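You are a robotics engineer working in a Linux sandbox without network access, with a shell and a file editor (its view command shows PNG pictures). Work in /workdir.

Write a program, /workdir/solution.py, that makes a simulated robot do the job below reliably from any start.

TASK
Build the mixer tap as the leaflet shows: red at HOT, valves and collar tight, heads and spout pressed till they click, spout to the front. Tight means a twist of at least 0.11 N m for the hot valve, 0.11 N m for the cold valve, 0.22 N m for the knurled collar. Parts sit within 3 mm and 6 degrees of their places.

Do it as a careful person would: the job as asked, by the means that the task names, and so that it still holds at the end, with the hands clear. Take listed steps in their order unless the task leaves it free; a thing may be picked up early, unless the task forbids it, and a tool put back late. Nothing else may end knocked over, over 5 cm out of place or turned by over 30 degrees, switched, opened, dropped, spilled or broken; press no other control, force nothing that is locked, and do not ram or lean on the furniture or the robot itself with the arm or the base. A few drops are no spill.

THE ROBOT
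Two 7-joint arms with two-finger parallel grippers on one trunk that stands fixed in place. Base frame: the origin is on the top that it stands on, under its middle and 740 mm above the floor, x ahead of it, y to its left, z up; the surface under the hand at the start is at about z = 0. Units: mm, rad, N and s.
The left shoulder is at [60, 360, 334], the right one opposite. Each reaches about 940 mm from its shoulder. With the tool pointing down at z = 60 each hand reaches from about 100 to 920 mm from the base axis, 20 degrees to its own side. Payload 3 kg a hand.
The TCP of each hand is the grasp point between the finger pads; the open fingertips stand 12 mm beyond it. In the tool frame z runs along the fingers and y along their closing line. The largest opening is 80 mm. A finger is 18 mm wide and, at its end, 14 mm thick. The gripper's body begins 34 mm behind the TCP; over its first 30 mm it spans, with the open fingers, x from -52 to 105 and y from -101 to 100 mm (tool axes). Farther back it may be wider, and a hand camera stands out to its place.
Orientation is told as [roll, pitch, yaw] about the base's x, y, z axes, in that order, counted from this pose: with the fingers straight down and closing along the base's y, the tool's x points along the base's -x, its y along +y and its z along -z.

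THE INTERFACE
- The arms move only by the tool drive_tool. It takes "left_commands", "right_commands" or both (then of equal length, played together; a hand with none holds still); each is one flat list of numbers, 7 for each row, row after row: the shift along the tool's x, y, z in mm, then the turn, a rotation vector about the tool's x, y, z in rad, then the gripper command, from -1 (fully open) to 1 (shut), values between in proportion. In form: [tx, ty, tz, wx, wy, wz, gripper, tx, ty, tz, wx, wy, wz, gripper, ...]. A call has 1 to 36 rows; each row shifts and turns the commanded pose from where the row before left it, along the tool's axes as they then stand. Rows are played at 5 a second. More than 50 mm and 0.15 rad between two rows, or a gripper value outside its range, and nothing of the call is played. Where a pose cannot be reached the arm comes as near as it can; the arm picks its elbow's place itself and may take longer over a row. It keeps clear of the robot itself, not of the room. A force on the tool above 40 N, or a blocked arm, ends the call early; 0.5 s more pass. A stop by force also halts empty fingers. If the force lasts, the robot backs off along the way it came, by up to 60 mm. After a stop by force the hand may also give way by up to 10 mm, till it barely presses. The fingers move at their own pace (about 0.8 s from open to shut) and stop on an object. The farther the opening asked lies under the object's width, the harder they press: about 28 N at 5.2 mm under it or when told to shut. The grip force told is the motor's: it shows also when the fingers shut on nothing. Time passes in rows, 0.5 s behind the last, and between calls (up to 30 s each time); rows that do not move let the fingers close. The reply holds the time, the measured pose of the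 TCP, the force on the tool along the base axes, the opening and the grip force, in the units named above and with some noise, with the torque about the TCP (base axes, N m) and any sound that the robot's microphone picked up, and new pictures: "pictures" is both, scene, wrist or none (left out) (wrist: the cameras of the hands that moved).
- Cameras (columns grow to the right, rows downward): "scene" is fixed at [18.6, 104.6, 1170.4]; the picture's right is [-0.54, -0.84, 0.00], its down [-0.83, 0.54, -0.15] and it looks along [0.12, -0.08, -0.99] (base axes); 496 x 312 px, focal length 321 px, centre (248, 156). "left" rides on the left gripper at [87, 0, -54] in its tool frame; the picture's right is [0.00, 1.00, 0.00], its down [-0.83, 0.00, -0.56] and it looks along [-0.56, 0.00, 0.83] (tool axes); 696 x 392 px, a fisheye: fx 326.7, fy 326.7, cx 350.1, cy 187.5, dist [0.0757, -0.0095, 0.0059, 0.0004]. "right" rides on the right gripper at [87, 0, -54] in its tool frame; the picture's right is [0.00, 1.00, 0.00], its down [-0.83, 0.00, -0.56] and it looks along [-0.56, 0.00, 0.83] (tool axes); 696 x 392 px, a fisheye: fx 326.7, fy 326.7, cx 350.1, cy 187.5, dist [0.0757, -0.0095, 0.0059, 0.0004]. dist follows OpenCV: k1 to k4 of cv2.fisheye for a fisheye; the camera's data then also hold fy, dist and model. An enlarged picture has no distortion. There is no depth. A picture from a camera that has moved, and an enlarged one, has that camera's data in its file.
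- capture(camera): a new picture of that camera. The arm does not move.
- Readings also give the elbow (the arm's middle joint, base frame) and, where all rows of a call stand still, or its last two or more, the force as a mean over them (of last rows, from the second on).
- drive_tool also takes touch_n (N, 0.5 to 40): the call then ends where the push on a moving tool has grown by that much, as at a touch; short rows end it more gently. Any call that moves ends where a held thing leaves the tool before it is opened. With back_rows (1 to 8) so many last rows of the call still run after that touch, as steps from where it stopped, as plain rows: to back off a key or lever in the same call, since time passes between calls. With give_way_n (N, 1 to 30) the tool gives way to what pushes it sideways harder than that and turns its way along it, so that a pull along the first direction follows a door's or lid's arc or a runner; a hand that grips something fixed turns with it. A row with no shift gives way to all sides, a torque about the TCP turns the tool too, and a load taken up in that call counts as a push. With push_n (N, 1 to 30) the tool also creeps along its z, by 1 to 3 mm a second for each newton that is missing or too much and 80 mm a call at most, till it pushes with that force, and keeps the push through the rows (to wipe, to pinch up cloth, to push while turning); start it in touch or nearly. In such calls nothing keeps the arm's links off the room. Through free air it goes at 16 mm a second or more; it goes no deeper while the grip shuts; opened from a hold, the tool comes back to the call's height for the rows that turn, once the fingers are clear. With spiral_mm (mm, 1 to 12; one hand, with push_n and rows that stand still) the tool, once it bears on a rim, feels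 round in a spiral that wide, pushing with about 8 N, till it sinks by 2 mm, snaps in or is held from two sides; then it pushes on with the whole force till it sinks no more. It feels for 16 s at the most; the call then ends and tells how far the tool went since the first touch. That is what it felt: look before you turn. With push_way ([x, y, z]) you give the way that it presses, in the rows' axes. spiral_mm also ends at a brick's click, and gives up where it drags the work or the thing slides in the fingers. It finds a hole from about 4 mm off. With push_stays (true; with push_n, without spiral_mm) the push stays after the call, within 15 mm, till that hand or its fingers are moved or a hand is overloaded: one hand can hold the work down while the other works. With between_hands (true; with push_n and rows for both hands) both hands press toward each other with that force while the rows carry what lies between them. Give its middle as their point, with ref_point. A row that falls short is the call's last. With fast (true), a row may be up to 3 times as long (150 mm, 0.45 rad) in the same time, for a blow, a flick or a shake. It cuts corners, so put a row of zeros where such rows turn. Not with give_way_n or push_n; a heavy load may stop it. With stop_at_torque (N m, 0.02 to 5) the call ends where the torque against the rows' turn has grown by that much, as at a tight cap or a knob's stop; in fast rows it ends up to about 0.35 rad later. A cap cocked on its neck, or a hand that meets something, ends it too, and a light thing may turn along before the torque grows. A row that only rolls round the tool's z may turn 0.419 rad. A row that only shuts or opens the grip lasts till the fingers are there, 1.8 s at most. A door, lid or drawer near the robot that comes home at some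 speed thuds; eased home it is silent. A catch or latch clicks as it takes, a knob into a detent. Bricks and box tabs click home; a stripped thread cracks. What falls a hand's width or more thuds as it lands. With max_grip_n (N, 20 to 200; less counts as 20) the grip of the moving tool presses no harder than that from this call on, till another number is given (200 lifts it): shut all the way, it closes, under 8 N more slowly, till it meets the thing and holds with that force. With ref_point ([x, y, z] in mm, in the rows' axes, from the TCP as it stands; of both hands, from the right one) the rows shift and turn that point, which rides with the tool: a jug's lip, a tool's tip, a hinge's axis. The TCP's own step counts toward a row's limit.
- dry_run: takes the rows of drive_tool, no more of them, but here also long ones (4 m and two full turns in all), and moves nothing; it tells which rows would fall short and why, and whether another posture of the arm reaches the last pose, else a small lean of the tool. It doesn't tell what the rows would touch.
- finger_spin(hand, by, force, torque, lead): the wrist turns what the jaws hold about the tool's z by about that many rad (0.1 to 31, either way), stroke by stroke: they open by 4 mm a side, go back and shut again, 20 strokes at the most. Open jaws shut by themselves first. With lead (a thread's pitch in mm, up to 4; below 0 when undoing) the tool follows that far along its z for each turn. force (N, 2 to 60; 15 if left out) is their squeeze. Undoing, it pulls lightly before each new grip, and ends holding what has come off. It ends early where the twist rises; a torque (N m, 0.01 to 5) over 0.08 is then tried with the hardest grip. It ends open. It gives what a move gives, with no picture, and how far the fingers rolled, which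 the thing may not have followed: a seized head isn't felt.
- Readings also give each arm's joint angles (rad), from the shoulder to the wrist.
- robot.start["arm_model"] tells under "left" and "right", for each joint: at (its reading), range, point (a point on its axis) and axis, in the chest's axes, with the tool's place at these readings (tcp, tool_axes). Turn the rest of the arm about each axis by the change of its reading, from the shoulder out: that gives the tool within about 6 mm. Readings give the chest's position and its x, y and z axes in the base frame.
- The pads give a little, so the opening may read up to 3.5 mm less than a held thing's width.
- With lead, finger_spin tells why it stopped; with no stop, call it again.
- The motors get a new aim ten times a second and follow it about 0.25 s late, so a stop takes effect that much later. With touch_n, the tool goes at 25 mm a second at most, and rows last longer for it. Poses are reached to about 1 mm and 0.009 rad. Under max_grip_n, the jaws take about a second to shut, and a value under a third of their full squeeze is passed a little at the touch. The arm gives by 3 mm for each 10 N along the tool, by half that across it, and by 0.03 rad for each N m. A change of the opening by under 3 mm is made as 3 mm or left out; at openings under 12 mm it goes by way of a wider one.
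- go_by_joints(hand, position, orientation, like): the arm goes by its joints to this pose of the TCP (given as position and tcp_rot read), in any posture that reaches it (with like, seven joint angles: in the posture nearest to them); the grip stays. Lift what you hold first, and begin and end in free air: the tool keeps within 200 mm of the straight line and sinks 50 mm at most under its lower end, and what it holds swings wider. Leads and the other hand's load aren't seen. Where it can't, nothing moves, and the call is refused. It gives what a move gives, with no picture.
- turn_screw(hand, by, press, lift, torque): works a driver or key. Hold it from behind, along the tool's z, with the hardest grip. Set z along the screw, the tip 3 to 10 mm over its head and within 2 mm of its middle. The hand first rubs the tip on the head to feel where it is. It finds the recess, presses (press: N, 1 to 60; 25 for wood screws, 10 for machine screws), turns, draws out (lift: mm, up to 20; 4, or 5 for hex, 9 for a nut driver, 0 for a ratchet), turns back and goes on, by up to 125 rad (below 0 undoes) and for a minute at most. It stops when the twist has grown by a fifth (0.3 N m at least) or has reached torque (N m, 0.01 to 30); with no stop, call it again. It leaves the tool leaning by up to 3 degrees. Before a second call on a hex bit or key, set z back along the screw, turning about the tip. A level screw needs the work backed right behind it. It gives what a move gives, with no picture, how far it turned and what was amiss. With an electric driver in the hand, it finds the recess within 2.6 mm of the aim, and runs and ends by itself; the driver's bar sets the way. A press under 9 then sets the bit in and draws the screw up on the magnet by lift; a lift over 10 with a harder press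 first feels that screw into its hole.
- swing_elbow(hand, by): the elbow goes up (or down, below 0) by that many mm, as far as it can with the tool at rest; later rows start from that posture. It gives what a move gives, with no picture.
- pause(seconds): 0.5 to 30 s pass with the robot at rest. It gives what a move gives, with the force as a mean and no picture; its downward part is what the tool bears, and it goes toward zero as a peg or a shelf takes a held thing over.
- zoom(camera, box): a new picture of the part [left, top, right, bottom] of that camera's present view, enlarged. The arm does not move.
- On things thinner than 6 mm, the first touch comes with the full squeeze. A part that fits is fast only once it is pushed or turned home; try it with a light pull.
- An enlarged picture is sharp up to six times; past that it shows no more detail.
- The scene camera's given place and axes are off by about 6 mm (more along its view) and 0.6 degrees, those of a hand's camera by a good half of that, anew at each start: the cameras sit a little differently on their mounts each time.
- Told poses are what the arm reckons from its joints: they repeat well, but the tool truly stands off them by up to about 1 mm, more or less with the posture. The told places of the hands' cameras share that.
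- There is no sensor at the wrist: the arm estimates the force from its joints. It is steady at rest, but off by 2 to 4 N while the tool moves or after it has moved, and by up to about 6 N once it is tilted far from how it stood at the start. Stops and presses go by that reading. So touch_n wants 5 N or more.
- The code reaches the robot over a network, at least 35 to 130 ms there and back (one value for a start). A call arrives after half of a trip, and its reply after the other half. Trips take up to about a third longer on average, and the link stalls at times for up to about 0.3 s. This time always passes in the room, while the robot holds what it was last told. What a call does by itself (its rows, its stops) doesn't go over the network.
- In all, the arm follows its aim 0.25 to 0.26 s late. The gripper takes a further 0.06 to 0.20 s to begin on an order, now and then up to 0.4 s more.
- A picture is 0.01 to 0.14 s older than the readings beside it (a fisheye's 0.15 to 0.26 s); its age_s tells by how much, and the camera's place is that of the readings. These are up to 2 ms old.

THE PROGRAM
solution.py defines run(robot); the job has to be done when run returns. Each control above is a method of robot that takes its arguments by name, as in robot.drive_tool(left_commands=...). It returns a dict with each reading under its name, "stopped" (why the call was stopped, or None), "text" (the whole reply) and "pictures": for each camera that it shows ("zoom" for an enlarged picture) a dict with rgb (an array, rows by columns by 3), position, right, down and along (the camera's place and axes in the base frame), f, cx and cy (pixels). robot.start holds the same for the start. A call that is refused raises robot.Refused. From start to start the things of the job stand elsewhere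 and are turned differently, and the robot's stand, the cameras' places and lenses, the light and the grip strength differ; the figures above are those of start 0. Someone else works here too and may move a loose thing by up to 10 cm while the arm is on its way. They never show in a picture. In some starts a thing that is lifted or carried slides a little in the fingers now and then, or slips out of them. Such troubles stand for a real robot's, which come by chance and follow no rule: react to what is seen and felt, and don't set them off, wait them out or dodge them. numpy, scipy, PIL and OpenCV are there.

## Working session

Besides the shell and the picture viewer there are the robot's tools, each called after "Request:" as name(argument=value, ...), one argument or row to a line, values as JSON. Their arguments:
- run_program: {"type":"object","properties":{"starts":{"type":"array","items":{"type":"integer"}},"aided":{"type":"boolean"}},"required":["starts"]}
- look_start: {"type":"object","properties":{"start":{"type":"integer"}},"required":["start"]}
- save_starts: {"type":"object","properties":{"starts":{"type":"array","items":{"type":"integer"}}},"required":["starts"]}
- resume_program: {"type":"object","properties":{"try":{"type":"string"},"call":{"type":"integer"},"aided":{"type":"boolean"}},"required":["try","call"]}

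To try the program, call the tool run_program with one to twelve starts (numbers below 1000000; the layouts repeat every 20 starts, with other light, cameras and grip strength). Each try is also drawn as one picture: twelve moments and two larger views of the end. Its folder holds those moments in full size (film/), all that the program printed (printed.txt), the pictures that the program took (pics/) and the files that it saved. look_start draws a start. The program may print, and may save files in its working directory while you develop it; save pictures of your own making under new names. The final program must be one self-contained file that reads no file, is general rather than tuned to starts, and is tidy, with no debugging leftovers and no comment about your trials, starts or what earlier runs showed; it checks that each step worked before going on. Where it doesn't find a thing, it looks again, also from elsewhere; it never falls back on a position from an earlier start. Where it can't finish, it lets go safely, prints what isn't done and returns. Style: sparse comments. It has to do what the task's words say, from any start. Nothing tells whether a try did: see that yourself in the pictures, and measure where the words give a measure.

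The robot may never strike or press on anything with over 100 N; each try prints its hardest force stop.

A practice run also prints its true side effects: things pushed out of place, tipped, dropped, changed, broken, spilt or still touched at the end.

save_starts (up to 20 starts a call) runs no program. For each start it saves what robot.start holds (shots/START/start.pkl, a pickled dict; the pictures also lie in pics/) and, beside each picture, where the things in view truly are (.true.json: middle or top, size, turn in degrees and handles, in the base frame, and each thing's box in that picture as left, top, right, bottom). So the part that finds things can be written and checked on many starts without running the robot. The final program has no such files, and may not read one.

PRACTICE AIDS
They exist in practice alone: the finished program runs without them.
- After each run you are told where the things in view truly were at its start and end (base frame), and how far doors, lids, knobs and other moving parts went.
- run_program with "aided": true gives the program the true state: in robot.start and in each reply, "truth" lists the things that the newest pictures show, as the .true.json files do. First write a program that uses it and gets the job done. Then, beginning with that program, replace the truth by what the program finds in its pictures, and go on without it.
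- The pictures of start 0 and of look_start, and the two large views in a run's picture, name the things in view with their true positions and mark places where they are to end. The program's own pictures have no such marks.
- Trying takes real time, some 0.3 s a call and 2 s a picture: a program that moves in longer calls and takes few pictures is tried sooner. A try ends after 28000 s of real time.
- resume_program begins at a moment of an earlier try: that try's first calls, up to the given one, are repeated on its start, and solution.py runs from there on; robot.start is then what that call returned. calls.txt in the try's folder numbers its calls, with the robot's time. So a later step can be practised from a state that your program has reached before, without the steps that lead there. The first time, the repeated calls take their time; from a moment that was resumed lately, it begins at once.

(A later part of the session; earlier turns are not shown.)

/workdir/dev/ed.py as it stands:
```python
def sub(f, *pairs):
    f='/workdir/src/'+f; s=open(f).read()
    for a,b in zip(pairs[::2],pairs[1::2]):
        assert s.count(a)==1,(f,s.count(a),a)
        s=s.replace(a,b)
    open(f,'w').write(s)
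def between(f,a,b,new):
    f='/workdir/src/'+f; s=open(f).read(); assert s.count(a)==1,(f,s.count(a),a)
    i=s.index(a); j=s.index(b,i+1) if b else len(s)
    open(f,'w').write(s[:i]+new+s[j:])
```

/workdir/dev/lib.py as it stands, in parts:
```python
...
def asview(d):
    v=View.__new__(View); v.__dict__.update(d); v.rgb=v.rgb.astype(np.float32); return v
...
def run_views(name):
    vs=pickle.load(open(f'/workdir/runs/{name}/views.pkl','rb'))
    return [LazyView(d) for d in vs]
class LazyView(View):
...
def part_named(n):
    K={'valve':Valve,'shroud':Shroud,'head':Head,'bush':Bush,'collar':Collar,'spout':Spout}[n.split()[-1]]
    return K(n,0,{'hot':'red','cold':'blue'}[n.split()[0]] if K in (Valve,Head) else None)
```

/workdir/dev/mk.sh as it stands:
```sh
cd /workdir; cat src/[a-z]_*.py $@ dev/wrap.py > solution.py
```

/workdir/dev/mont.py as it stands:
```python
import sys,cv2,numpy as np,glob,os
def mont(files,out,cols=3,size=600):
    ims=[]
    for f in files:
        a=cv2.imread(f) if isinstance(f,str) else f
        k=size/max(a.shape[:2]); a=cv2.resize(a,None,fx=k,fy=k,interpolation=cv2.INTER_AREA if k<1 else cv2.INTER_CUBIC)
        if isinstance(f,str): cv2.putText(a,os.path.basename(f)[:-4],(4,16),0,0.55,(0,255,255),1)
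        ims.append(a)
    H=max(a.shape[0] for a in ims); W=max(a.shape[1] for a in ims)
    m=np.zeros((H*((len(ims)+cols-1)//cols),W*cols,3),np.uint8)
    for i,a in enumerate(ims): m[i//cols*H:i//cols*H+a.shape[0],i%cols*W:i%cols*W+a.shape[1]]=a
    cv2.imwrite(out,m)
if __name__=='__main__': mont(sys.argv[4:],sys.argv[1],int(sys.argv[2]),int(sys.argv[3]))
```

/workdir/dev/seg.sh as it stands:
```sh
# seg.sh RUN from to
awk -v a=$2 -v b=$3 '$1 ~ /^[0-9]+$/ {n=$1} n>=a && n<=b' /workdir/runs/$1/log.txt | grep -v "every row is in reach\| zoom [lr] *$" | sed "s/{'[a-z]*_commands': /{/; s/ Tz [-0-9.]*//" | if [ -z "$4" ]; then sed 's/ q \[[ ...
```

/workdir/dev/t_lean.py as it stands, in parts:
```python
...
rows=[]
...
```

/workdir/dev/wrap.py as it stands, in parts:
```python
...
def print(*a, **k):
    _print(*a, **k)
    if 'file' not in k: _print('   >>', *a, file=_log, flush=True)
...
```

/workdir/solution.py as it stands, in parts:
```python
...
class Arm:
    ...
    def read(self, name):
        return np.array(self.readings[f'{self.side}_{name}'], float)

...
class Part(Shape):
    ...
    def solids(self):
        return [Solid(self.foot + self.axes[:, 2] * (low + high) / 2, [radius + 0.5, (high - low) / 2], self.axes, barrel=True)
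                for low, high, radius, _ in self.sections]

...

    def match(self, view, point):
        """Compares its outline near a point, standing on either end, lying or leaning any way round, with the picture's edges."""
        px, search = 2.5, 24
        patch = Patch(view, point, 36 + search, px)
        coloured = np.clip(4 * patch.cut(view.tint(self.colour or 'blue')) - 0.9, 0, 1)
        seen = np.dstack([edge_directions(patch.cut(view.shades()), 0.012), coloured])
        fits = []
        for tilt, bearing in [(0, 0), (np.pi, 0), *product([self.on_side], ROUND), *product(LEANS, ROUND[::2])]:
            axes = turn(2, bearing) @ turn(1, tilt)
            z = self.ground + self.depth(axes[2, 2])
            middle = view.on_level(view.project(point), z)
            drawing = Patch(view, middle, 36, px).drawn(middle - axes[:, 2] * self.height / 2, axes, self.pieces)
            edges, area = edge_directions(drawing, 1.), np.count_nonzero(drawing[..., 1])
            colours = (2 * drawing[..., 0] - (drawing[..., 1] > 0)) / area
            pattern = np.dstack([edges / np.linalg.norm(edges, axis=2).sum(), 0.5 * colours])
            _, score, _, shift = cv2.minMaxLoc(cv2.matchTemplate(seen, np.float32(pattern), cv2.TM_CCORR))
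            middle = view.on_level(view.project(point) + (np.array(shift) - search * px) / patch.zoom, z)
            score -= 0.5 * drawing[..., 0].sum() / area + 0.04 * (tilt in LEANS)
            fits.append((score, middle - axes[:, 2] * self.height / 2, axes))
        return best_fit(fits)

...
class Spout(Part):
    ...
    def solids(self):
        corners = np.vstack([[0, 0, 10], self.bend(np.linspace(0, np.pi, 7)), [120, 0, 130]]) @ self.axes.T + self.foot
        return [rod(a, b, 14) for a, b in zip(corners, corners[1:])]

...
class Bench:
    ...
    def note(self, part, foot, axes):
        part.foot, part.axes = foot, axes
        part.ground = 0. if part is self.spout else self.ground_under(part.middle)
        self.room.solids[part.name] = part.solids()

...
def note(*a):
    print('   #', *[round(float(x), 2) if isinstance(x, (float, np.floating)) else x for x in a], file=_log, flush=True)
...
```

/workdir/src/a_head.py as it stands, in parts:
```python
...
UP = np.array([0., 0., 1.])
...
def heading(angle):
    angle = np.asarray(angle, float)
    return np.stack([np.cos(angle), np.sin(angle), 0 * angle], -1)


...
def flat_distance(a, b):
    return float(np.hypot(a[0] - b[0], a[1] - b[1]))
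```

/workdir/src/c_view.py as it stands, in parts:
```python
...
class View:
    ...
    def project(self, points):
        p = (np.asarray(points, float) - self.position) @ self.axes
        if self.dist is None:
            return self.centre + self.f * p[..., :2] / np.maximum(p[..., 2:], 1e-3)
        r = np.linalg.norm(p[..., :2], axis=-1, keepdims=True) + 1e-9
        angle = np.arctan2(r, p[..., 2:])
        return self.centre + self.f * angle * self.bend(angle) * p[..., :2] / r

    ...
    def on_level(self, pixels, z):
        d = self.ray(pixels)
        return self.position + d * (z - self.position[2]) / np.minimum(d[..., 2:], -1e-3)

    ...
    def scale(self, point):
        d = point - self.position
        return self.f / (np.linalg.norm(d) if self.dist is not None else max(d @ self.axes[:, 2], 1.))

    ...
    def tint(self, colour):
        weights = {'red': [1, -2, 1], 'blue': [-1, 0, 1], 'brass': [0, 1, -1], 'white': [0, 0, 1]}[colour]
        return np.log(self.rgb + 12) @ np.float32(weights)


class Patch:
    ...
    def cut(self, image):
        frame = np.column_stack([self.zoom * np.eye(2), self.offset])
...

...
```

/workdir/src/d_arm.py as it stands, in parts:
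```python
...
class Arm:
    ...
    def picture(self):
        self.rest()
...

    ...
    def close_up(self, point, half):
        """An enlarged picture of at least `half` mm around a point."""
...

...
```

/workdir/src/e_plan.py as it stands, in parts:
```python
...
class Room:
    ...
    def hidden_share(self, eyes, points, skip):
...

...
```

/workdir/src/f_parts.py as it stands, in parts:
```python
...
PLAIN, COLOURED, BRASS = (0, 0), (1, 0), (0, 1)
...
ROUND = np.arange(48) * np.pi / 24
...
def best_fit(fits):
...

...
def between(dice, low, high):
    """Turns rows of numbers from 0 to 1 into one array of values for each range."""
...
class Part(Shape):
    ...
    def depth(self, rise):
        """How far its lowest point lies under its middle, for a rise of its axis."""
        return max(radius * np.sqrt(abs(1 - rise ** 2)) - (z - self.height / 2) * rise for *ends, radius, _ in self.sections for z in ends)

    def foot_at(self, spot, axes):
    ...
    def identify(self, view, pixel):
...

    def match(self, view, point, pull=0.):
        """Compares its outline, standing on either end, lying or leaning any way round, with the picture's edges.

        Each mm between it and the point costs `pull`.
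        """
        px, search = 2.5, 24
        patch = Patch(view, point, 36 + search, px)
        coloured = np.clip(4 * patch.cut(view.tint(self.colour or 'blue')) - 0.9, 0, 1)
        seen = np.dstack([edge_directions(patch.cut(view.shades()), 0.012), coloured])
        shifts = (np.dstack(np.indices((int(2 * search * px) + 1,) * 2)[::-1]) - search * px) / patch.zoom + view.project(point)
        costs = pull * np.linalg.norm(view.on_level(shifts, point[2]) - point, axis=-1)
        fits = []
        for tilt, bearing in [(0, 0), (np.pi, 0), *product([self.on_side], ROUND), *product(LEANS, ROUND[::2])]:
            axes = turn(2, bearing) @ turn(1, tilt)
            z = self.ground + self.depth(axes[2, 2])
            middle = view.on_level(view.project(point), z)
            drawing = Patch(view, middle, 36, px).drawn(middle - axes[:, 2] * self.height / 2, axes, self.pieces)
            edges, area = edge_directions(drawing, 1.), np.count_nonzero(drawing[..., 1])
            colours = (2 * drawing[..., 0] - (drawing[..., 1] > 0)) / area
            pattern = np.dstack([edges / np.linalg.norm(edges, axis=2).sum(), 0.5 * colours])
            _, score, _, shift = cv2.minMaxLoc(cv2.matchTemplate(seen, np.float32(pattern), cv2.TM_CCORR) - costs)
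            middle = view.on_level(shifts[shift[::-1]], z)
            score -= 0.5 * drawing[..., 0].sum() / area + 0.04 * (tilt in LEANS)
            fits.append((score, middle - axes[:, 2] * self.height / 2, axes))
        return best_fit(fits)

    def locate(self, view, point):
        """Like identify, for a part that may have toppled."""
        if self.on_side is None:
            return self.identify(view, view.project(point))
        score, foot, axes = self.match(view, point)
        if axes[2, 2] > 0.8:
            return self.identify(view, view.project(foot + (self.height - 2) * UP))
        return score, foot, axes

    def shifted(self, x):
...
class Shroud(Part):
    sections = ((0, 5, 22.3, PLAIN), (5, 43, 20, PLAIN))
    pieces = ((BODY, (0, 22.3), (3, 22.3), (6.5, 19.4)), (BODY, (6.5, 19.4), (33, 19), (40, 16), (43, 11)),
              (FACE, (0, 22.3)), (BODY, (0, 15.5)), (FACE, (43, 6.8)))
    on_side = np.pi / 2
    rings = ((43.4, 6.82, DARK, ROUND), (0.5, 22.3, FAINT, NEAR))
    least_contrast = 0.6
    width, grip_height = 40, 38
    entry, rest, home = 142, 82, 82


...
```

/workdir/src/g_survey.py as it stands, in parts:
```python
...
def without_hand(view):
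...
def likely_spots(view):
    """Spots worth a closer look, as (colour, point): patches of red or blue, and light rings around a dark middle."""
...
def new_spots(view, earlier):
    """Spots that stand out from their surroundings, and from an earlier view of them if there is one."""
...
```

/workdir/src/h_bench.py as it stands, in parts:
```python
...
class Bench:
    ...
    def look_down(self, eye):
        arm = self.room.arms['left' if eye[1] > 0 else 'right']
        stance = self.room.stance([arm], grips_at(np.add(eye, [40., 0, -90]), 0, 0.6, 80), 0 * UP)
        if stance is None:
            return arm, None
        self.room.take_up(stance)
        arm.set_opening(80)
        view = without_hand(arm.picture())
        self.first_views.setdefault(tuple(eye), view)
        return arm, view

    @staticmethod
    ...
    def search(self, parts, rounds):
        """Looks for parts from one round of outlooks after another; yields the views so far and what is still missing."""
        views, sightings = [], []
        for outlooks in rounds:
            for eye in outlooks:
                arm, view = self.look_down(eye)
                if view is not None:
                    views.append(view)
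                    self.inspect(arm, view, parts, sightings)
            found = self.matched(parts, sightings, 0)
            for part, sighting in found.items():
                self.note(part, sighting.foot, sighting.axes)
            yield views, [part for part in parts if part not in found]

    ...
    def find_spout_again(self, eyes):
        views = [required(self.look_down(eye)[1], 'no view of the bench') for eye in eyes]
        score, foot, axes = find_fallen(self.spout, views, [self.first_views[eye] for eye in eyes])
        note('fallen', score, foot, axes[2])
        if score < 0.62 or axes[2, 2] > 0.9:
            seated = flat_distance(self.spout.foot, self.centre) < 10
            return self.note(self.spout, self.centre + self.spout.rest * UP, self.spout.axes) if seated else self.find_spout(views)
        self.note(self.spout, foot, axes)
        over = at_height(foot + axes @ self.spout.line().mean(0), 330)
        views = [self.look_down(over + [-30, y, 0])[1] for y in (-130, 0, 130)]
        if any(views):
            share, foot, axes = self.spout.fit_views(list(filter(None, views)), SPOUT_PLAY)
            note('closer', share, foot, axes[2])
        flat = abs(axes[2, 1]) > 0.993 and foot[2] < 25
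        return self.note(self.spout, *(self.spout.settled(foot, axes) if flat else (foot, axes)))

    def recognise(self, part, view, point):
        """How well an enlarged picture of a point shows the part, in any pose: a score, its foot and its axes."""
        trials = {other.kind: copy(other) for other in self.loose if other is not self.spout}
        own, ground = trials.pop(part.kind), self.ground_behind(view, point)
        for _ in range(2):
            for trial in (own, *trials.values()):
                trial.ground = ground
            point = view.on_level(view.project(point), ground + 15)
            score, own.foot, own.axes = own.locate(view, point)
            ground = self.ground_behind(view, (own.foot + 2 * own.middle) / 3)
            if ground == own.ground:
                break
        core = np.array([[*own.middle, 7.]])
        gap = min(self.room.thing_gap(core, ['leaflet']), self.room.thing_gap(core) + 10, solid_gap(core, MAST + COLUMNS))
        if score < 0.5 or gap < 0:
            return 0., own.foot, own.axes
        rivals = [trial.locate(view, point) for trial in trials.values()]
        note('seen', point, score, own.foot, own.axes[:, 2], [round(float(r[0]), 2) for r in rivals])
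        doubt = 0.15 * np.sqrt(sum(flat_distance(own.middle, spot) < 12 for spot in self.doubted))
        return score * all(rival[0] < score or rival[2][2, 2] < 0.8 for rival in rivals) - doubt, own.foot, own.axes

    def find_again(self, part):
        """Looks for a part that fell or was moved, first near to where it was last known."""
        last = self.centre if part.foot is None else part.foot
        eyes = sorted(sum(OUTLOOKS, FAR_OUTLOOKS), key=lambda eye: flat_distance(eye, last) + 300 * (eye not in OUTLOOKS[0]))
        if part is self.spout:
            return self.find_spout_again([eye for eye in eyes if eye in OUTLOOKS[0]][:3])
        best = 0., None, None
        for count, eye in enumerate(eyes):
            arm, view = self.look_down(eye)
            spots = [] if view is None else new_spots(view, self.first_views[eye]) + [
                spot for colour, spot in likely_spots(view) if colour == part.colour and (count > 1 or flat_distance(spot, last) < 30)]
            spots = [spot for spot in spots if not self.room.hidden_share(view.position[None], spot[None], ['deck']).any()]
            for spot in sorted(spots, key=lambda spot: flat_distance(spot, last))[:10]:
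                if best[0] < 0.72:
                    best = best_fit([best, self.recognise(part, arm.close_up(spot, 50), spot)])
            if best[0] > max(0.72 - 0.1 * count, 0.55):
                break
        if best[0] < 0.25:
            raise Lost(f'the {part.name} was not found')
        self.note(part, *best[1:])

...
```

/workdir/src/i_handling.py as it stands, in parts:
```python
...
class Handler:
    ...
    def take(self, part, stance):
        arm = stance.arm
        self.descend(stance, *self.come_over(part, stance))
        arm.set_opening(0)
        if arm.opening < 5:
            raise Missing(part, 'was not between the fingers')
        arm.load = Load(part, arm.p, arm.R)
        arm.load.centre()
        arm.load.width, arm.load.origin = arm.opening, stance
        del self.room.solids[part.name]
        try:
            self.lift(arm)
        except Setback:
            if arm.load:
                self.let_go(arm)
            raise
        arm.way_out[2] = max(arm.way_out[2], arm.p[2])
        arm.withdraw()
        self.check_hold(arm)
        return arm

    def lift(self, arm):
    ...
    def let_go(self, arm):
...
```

View /workdir/tmp/a.png

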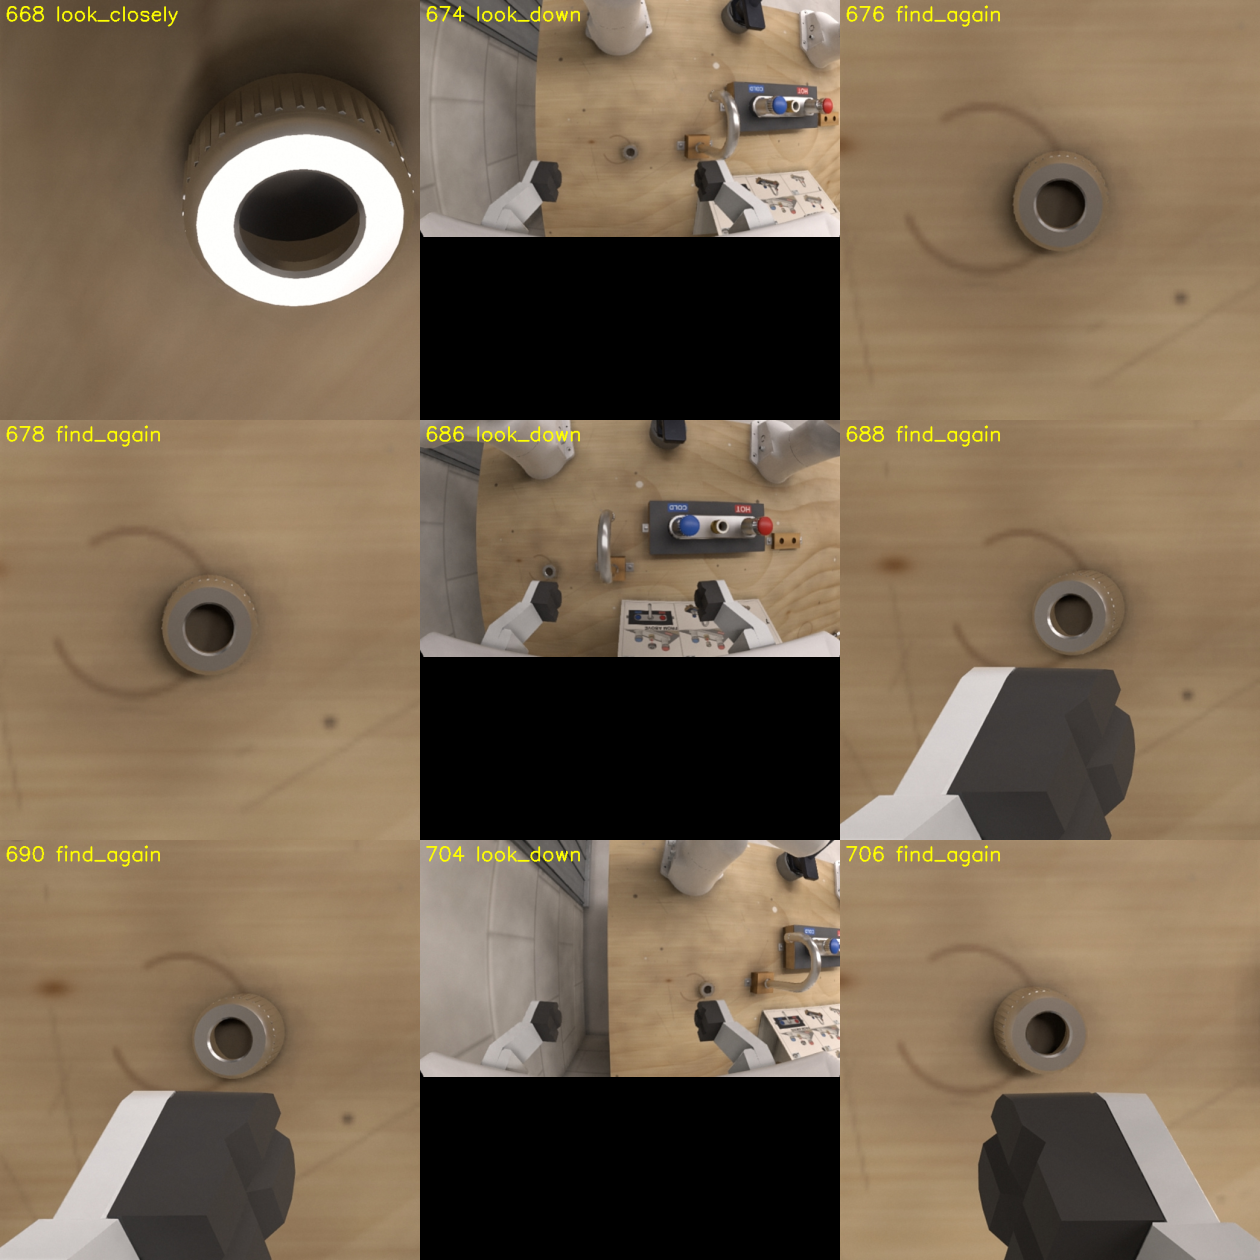

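```bash
cd /workdir/dev && python - <<'E'
from ed import *
sub('f_parts.py', '''    def match(self, view, point, pull=0.):
        """Compares its outline, standing on either end, lying or leaning any way round, with the picture's edges.

        Each mm between it and the point costs `pull`.
        """
''', '''    def match(self, view, point):
        """Compares its outline near a point, standing on either end, lying or leaning any way round, with the picture's edges."""
''', "costs = pull * np.linalg.norm(", "costs = 0.006 * np.linalg.norm(",
"""            fits.append((score, middle - axes[:, 2] * self.height / 2, axes))
        return best_fit(fits)
""", """            fits.append((score, score + costs[shift[::-1]], middle - axes[:, 2] * self.height / 2, axes))
        return best_fit(fits)[1:]
""", """        score, foot, axes = self.match(view, point)
        if axes[2, 2] > 0.8:
            return self.identify(view, view.project(foot + (self.height - 2) * UP))
        return score, foot, axes
""", """        _, foot, axes = match = self.match(view, point)
        if axes[2, 2] > 0.8:
            return best_fit([match, self.identify(view, view.project(foot + (self.height - 2) * UP))])
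        return match
""", """        return max(radius * np.sqrt(abs(1 - rise ** 2)) - (z - self.height / 2) * rise for *ends, radius, _ in self.sections for z in ends)
""", """        return max(min(radius, self.width / 2) * np.sqrt(abs(1 - rise ** 2)) - (z - self.height / 2) * rise
                   for *ends, radius, _ in self.sections for z in ends)
""")
sub('h_bench.py', """        view = without_hand(arm.picture())
        self.first_views.setdefault(tuple(eye), view)
        return arm, view
""", """        return arm, without_hand(arm.picture())
""", """                    views.append(view)
""", """                    views.append(view)
                    self.first_views[eye] = view
""", "[self.first_views[eye] for eye in eyes])", "list(map(self.first_views.get, eyes, views)))",
"""    def recognise(self, part, view, point):
""", """    def recognise(self, part, view, point, changed):
""", """        return score * all(rival[0] < score or rival[2][2, 2] < 0.8 for rival in rivals) - doubt, own.foot, own.axes
""", """        doubt += 0.15 * (own.toppled and not changed)
        return score * all(rival[0] < score or rival[2][2, 2] < 0.8 for rival in rivals) - doubt, own.foot, own.axes

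    def candidates(self, part, view, earlier, last, reach):
        \"\"\"Spots of a view where the part may be, the nearest to its last place first, and whether each has changed.\"\"\"
        spots = [(spot, earlier is not view) for spot in new_spots(view, earlier)]
        spots += [(spot, False) for colour, spot in likely_spots(view) if colour == part.colour and flat_distance(spot, last) < reach]
        spots = [pair for pair in spots if not self.room.hidden_share(view.position[None], pair[0][None], ['deck']).any()]
        return sorted(spots, key=lambda pair: flat_distance(pair[0], last))[:10]
""")
between('h_bench.py', "            spots = [] if view is None else new_spots(", "            if best[0] > max(0.72", """            if view is None:
                continue
            for spot, changed in self.candidates(part, view, self.first_views.get(eye, view), last, 30 if count < 2 else np.inf):
                if best[0] < 0.72:
                    best = best_fit([best, self.recognise(part, arm.close_up(spot, 50), spot, changed)])
""")
E
sed -n '/def candidates/,/def find_fittings/p' ../src/h_bench.py; cat t_lean2.py | head -40; grep -n "depth\b" ../src/f_parts.py
```

```text
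    def candidates(self, part, view, earlier, last, reach):
        """Spots of a view where the part may be, the nearest to its last place first, and whether each has changed."""
        spots = [(spot, earlier is not view) for spot in new_spots(view, earlier)]
        spots += [(spot, False) for colour, spot in likely_spots(view) if colour == part.colour and flat_distance(spot, last) < reach]
        spots = [pair for pair in spots if not self.room.hidden_share(view.position[None], pair[0][None], ['deck']).any()]
        return sorted(spots, key=lambda pair: flat_distance(pair[0], last))[:10]

    def find_again(self, part):
        """Looks for a part that fell or was moved, first near to where it was last known."""
        last = self.centre if part.foot is None else part.foot
        eyes = sorted(sum(OUTLOOKS, FAR_OUTLOOKS), key=lambda eye: flat_distance(eye, last) + 300 * (eye not in OUTLOOKS[0]))
        if part is self.spout:
            return self.find_spout_again([eye for eye in eyes if eye in OUTLOOKS[0]][:3])
        best = 0., None, None
        for count, eye in enumerate(eyes):
            arm, view = self.look_down(eye)
            if view is None:
                continue
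            for spot, changed in self.candidates(part, view, self.first_views.get(eye, view), last, 30 if count < 2 else np.inf):
                if best[0] < 0.72:
                    best = best_fit([best, self.recognise(part, arm.close_up(spot, 50), spot, changed)])
            if best[0] > max(0.72 - 0.1 * count, 0.55):
                break
        if best[0] < 0.25:
            raise Lost(f'the {part.name} was not found')
        self.note(part, *best[1:])

    def find_fittings(self, views):
from lib import *
import time
if not os.path.exists('../data/lean.pkl'):
    out=[]
    for f in sorted(glob.glob('../runs/0[234]*/views.pkl')):
        run=f.split('/')[2]
        if run<'025': continue
        for d in pickle.load(open(f,'rb')):
            v=LazyView(dict(d))
            if ('find_again' in v.who or 'look_closely' in v.who) and v.dist is None and v.truth:
                T=v.truth; T=T['things'] if isinstance(T,dict) else T
                point=v.on_level(v.size/2,18)
                near=[t for t in T if flat_distance(np.array(t['centre']),point)<70 and t['centre'][2]<60]
                T=[t for t in near if t['name'].split()[-1] in ('shroud','head','bush','collar') and flat_distance(np.array(t['centre']),point)<24 and t['tilt']>10]
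                if T or not near and 'find_again' in v.who and (run!='047_start60' or v.call%4==1): out.append((run,d,T[0] if T else None))
    pickle.dump(out,open('../data/lean.pkl','wb'))
D=pickle.load(open('../data/lean.pkl','rb'))
def match(self, view, point, poses):
    px, search = 2.5, 24
    patch = Patch(view, point, 36 + search, px)
    coloured = np.clip(4 * patch.cut(view.tint(self.colour or 'blue')) - 0.9, 0, 1)
    seen = np.dstack([edge_directions(patch.cut(view.shades()), 0.012), coloured])
    fits = [[],[],[]]
    for tilt, bearing in poses:
        axes=turn(2, bearing) @ turn(1, tilt); z=(self.foot_at(0*UP,axes)+axes[:,2]*self.height/2)[2]
        middle = view.on_level(view.project(point), self.ground + z)
        drawing = Patch(view, middle, 36, px).drawn(middle - axes[:, 2] * self.height / 2, axes, self.pieces)
        e0, area = edge_directions(drawing, 1.), np.count_nonzero(drawing[..., 1])
        colours = (2 * drawing[..., 0] - (drawing[..., 1] > 0)) / area
        main=e0.sum((0,1))/np.linalg.norm(e0,axis=2).sum()
        for k,edges in enumerate((e0,e0*np.exp(-1.2*e0@main)[...,None],e0*np.exp(-2*e0@main)[...,None])):
            pattern = np.dstack([edges / np.linalg.norm(edges, axis=2).sum(), 0.5 * colours])
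            _, score, _, shift = cv2.minMaxLoc(cv2.matchTemplate(seen, np.float32(pattern), cv2.TM_CCORR))
            m = view.on_level(view.project(point) + (np.array(shift) - search * px) / patch.zoom, self.ground + z)
            fits[k].append((score - 0.5 * drawing[..., 0].sum() / area, m, tilt, bearing))
    return [best_fit(f) for f in fits]
LEAN=[(t,a) for t in (.35,.7,1.07,2.07,2.44,2.8) for a in ROUND[::2]]
rows=[]
for i,(run,d,T) in enumerate(D):
    v=LazyView(dict(d)); vv=asview(dict(v.__dict__,rgb=v.rgb)); point=v.on_level(v.size/2,18)
143:    def depth(self, rise):
150:        return spot + self.depth(np.mean(axes[..., 2, 2])) * UP - axes[..., 2] * self.height / 2
217:            z = self.ground + self.depth(axes[2, 2])
```

```bash
cd /workdir/dev && grep -n "def foot_at" -A3 ../src/f_parts.py | tail -4; cat > t_neg.py <<'E'
from lib import *
import random
from multiprocessing import Pool
cv2.setNumThreads(1)
out=[]
for f in sorted(glob.glob('../runs/0[34]*/views.pkl')):
    run=f.split('/')[2]
    for d in pickle.load(open(f,'rb')):
        v=LazyView(dict(d))
        if 'find_again' in v.who and v.dist is None and v.truth: out.append((run,d))
random.seed(1); random.shuffle(out); print(len(out))
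def job(a):
    run,d=a; v=LazyView(dict(d)); v=asview(dict(v.__dict__,rgb=v.rgb)); T=v.truth; T=T['things'] if isinstance(T,dict) else T
    point=v.on_level(v.size/2,15); rows=[]
    for n in ('collar','cold shroud','bush'):
        p=part_named(n); s,f,a=p.locate(v,point); m=f+a[:,2]*p.height/2
        t=min(T,key=lambda t:np.linalg.norm(v.project(t['centre'])-v.project(m)),default=None)
        e=np.linalg.norm(v.project(t['centre'])-v.project(m))/v.scale(m) if t else 99
        rows.append((run,v.call,n.split()[-1],round(float(s),2),bool(a[2,2]>0.8),t['name'].split()[-1]+str(t['tilt']) if e<14 else None))
    return rows
with Pool(2) as P: R=sum(P.map(job,out[:200]),[])
pickle.dump(R,open('../data/neg.pkl','wb'))
for up in (True,False):
    print('upright' if up else 'toppled')
    print(' true',sorted(r[3] for r in R if r[4]==up and r[5] and r[5].startswith(r[2])))
    print(' other',sorted([(r[3],r[2],r[5]) for r in R if r[4]==up and r[5] and not r[5].startswith(r[2])])[-8:])
    print(' none',sorted([(r[3],r[2],r[0],r[1]) for r in R if r[4]==up and not r[5]])[-8:])
E
time python t_neg.py
```

```text
148:    def foot_at(self, spot, axes):
149-        """Where its foot is when it touches down with its middle over a spot."""
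150-        return spot + self.depth(np.mean(axes[..., 2, 2])) * UP - axes[..., 2] * self.height / 2
151-
1009
upright
 true [0.73, 0.77, 0.92, 0.94, 0.95, 0.98, 0.99, 1.0, 1.0, 1.0, 1.0, 1.0]
 other [(0.59, 'bush', 'collar180'), (0.61, 'bush', 'collar0'), (0.68, 'shroud', 'collar0'), (0.72, 'bush', 'shroud0'), (0.74, 'bush', 'shroud0'), (0.76, 'bush', 'shroud0'), (0.77, 'bush', 'shroud0'), (0.78, 'bush', 'shroud0')]
 none []
toppled
 true [0.42, 0.52, 0.55, 0.59, 0.61, 0.65, 0.67, 0.67, 0.68, 0.69, 0.75, 0.76, 0.79]
 other [(0.64, 'shroud', 'collar0'), (0.64, 'shroud', 'collar180'), (0.66, 'collar', 'shroud90'), (0.68, 'shroud', 'collar0'), (0.69, 'collar', 'head0'), (0.7, 'collar', 'shroud90'), (0.71, 'collar', 'shroud90'), (0.74, 'collar', 'head0')]
 none [(0.71, 'collar', '048_start60', 101), (0.71, 'collar', '049_start60', 799), (0.72, 'bush', '033_start3', 827), (0.72, 'bush', '036_start0', 161), (0.74, 'bush', '047_start60', 1081), (0.75, 'bush', '047_start60', 1083), (0.81, 'collar', '043_start48', 283), (0.83, 'collar', '033_start16', 523)]
real	6m16.494s
user	12m19.117s
sys	0m2.955s
```

```bash
cd /workdir/dev && python - <<'E'
from ed import *
sub('f_parts.py', """        return max(min(radius, self.width / 2) * np.sqrt(abs(1 - rise ** 2)) - (z - self.height / 2) * rise
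                   for *ends, radius, _ in self.sections for z in ends)
""","""        return max(radius * np.sqrt(abs(1 - rise ** 2)) - (z - self.height / 2) * rise for *ends, radius, _ in self.sections for z in ends)
""", "sections = ((0, 5, 22.3, PLAIN), (5, 43, 20, PLAIN))", "sections = ((0, 5, 20.4, PLAIN), (5, 43, 20, PLAIN))")
E
python - <<'E'
from lib import *
R=pickle.load(open('../data/neg.pkl','rb'))
top=sorted([r for r in R if not r[4] and not r[5]],key=lambda r:-r[3])
print(np.percentile([r[3] for r in top],[50,75,90,95]))
ims=[]
for r in top[:15]:
    v=[v for v in run_views(r[0]) if v.call==r[1]][0]; p=part_named(r[2] if r[2]!='shroud' else 'cold shroud')
    s,f,a=p.locate(v,v.on_level(v.size/2,15)); im=np.ascontiguousarray(v.rgb[...,::-1].astype(np.uint8))
    for z,rad in [(z,s_[2]) for s_ in p.sections for z in s_[:2]]:
        for u in v.project(f+(rad*heading(ROUND)+z*UP)@a.T): cv2.circle(im,tuple(np.int32(u)),2,(0,255,0),-1)
    cv2.putText(im,f'{r[2]} {s:.2f}',(8,44),0,1.5,(0,255,255),3); ims.append(im)
mont(ims,'/workdir/tmp/a.png',5,260)
E
```

```text
[0.36 0.45 0.53 0.57]
```

View /workdir/tmp/a.png

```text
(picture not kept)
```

```bash
cd /workdir/dev && python - <<'E'
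from ed import *
sub('f_parts.py', """        coloured = np.clip(4 * patch.cut(view.tint(self.colour or 'blue')) - 0.9, 0, 1)
""", """        tint = view.tint(self.colour) if self.colour else np.maximum(view.tint('red'), view.tint('blue'))
        coloured = np.clip(4 * patch.cut(tint) - 0.9, 0, 1)
""")
sub('h_bench.py', "doubt += 0.15 * (own.toppled and not changed)", "doubt += 0.2 * (own.toppled and not changed)")
E
python - <<'E'
from lib import *
D=pickle.load(open('/workdir/data/toppled_looks.pkl','rb'))
seen=set(); out=[]
for name,d,x in D:
    key=(name.split('_')[1],tuple(x['centre']))
    if key in seen or 'head' in x['name']: continue
    seen.add(key)
    v=LazyView(dict(d)); p=part_named(x['name']); c=np.array(x['centre'])
    s,f,a=p.match(v,v.on_level(v.size/2,c[2])); out.append(f"{x['name'].split()[-1][:2]} {s:.2f}/{flat_distance(f+a[:,2]*p.height/2,c):.1f}")
print(*out,sep=', ')
R=pickle.load(open('../data/neg.pkl','rb'))
for r in sorted([r for r in R if not r[4] and not r[5]],key=lambda r:-r[3])[:8]:
    v=[v for v in run_views(r[0]) if v.call==r[1]][0]; p=part_named(r[2] if r[2]!='shroud' else 'cold shroud')
    print(r[2],r[3],round(float(p.locate(v,v.on_level(v.size/2,15))[0]),2),end='; ')
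E
```

```text
sh 0.58/1.4, sh 0.94/1.2, sh 0.76/0.6, sh 0.81/5.2, sh 0.70/1.0, sh 0.73/1.7, sh 0.75/0.4, sh 0.71/3.1, sh 0.73/4.0, sh 0.77/1.6, co 0.88/0.1, co 0.67/1.4, sh 0.72/2.9, co 0.74/1.2, co 0.75/0.8, co 0.93/0.2, co 0.61/0.9, co 0.95/0.3, sh 0.72/0.6, sh 0.82/0.9, sh 0.94/2.1, sh 0.75/3.4, sh 0.67/0.2, sh 0.64/3.4, sh 0.94/0.5, sh 0.73/1.2
collar 0.83 0.54; collar 0.81 0.5; bush 0.75 0.75; bush 0.74 0.74; bush 0.72 0.72; bush 0.72 0.72; collar 0.71 0.36; collar 0.71 0.36; 
```

```bash
cd /workdir && W=200 sh dev/seg.sh 049_start71 156 184 | cut -c1-200 | grep -v zoom; W=200 sh dev/seg.sh 049_start65 452 460 | cut -c1-220
```

```text
156 line<reach<descend drive r  142.5 [315.9, 263.4, 100.5] [-0.005, 0.0, -3.006] F [0.6, -0.2, -0.5] w 37.6
158 line<descend<take drive r {13, 'touch_n': 10} 146.6 [315.8, 262.9, 35.7] [0.004, 0.0, -3.014] F [-0.2, -1.5, -0.4] w 37.6
159 settle<descend<take drive r  147.4 [315.8, 262.8, 35.6] [0.004, 0.0, -3.014] F [-0.3, -1.4, -0.3] w 37.6
160 set_opening<take<fetch drive r  148.6 [315.8, 262.7, 35.4] [-0.005, 0.0, -3.014] F [-0.6, -1.0, -0.4] w 23.8
161 line<reach<lift drive r {5, 'touch_n': 20} 150.3 [315.5, 262.7, 54.2] [-0.007, -0.002, -3.014] F [-1.8, -0.4, 0.6] w 7.8 stopped in row 5 (right hand): the held thing left the tool; the commanded 
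164 set_opening<let_go<take drive r  154.8 [315.5, 262.7, 54.2] [-0.005, 0.0, -3.014] F [-1.4, -0.7, -0.4] w 23.8
165 line<withdraw<let_go drive r  156.6 [315.8, 261.9, 101.4] [-0.005, 0.0, -3.014] F [-0.4, -0.1, -1.0] w 23.8
   # SETBACK the right hand was held up
   # ===== cold valve -0.5
166 set_opening<come_over<take drive r  158.8 [315.6, 262.0, 101.2] [-0.005, 0.0, -3.014] F [-0.6, -0.3, -0.6] w 37.8
167 jump<travel<take_up go_by r  160.2 [315.3, 262.8, 120.0] [0.002, 0.005, 2.876] F [-0.4, 0.1, 0.1] w 37.8
   # look cold valve 0.69 [325.86 260.83  22.8 ] [10.64 -1.99  0.  ] [ 1.  0. -0.] [ 0. -0.  1.]
   # look cold valve 0.69 [325.99 260.94  22.8 ] [0.13 0.11 0.  ] [ 1.  0. -0.] [ 0. -0.  1.]
   # SETBACK the cold valve has moved
   # ===== cold valve -0.52
170 set_opening<come_over<take drive r  163.5 [315.3, 262.8, 119.9] [0.002, 0.004, 2.878] F [-0.2, -0.1, 0.2] w 37.8
171 jump<travel<take_up go_by r  164.9 [319.3, 257.6, 135.1] [0.023, 0.004, 3.056] F [-0.2, -0.5, -0.3] w 37.8
172 jump<travel<take_up go_by r  166.8 [326.4, 260.9, 119.8] [0.0, -0.005, -2.487] F [-0.7, -1.5, -0.3] w 37.8
   # look cold valve 0.71 [325.73 269.49  22.8 ] [-0.26  8.55  0.  ] [ 1.  0. -0.] [ 0. -0.  1.]
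   # look cold valve 0.7 [325.69 269.54  22.8 ] [-0.04  0.05  0.  ] [ 1.  0. -0.] [ 0. -0.  1.]
   # SETBACK the cold valve has moved
   # ===== cold valve -0.51
175 set_opening<come_over<take drive r  170.0 [326.4, 260.9, 119.9] [0.0, -0.003, -2.489] F [-0.8, -1.3, -0.6] w 37.8
176 jump<travel<take_up go_by r  171.4 [326.0, 259.5, 125.4] [0.016, -0.01, -2.567] F [-1.3, -0.7, -1.6] w 37.8
177 jump<travel<take_up go_by r  172.7 [325.7, 269.4, 120.0] [0.002, -0.002, -2.88] F [-0.3, -0.9, -0.2] w 37.8
   # look cold valve 0.7 [327.55 266.87  22.8 ] [ 1.86 -2.68  0.  ] [ 1.  0. -0.] [ 0. -0.  1.]
180 line<reach<descend drive r  174.8 [327.1, 267.5, 119.7] [0.002, -0.003, -2.878] F [-0.5, -0.9, -0.6] w 37.8
182 line<descend<take drive r {13, 'touch_n': 10} 178.1 [327.7, 266.9, 54.5] [-0.005, 0.005, -2.883] F [-0.2, -1.0, 0.4] w 37.8
183 set_opening<take<fetch drive r  179.5 [327.8, 266.8, 54.5] [-0.005, 0.005, -2.883] F [-0.3, -0.9, 0.3] w 0.0
   # SETBACK the cold valve was not between the fingers
184 set_opening<back_off drive r  180.7 [327.7, 266.8, 54.4] [-0.005, 0.005, -2.883] F [-0.3, -0.8, 0.4] w 14.1
452 push_down<lower<insert drive r {10, 'push_n': 10, 'push_way': [-0.0, -0.0, 1.0], 'spiral_mm': 4} 677.1 [275.0, 189.7, 150.4] [0.001, 0.002, 3.0] F [0.3, 1.0, 2.5] w 42.0 the right tool went since 
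   # short [-0.2  -0.42  6.28]
453 push_down<insert drive r {10, 'push_n': 30, 'push_way': [-0.0, -0.0, 1.0], 'give_way_n': 3} 679.7 [275.2, 189.8, 144.6] [0.005, -0.008, 3.0] F [0.4, 0.0, 26.9] w 42.0 heard: snap
454 set_opening<let_go<insert drive r  681.4 [275.2, 189.8, 144.5] [0.005, -0.008, 3.0] F [2.7, 0.0, 1.0] w 57.9
455 line<withdraw<let_go drive r  683.6 [274.2, 187.2, 193.3] [0.023, -0.018, 2.999] F [0.7, -0.8, 1.1] w 57.9
   # DONE hot head [274.6  189.93 126.78] ([275.0, 190.0, 143.0], -39.0, 0, [126.0, 159.0])
   # ===== cold head -1.13
458 set_opening<come_over<take drive r  686.9 [274.1, 187.3, 193.0] [0.025, -0.018, 3.0] F [0.6, -0.9, 1.1] w 54.9
   # SETBACK no free way for the right arm
   # ===== cold head -1.18
459 set_opening<come_over<take drive r  717.9 [274.1, 187.3, 193.0] [0.025, -0.018, 3.0] F [0.9, -1.0, 0.9] w 54.9
460 jump<travel<take_up go_by r  733.5 [486.7, 83.2, 267.7] [-0.102, 0.462, 2.812] F [1.6, -0.8, 2.2] w 54.9
```

```bash
cd /workdir/dev && python - <<'E'
from ed import *
sub('i_handling.py', """        del self.room.solids[part.name]
        try:
            self.lift(arm)
        except Setback:
            if arm.load:
                self.let_go(arm)
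            raise
""", """        del self.room.solids[part.name]
        resting = part.foot, part.axes
        try:
            self.lift(arm)
        except Setback:
            if arm.load:
                self.let_go(arm)
                self.bench.note(part, *resting)
            raise
""")
E
cd .. && grep -c "resting" src/i_handling.py && sh dev/mk.sh && python -c "import ast;ast.parse(open('solution.py').read())"
```

```text
2
```

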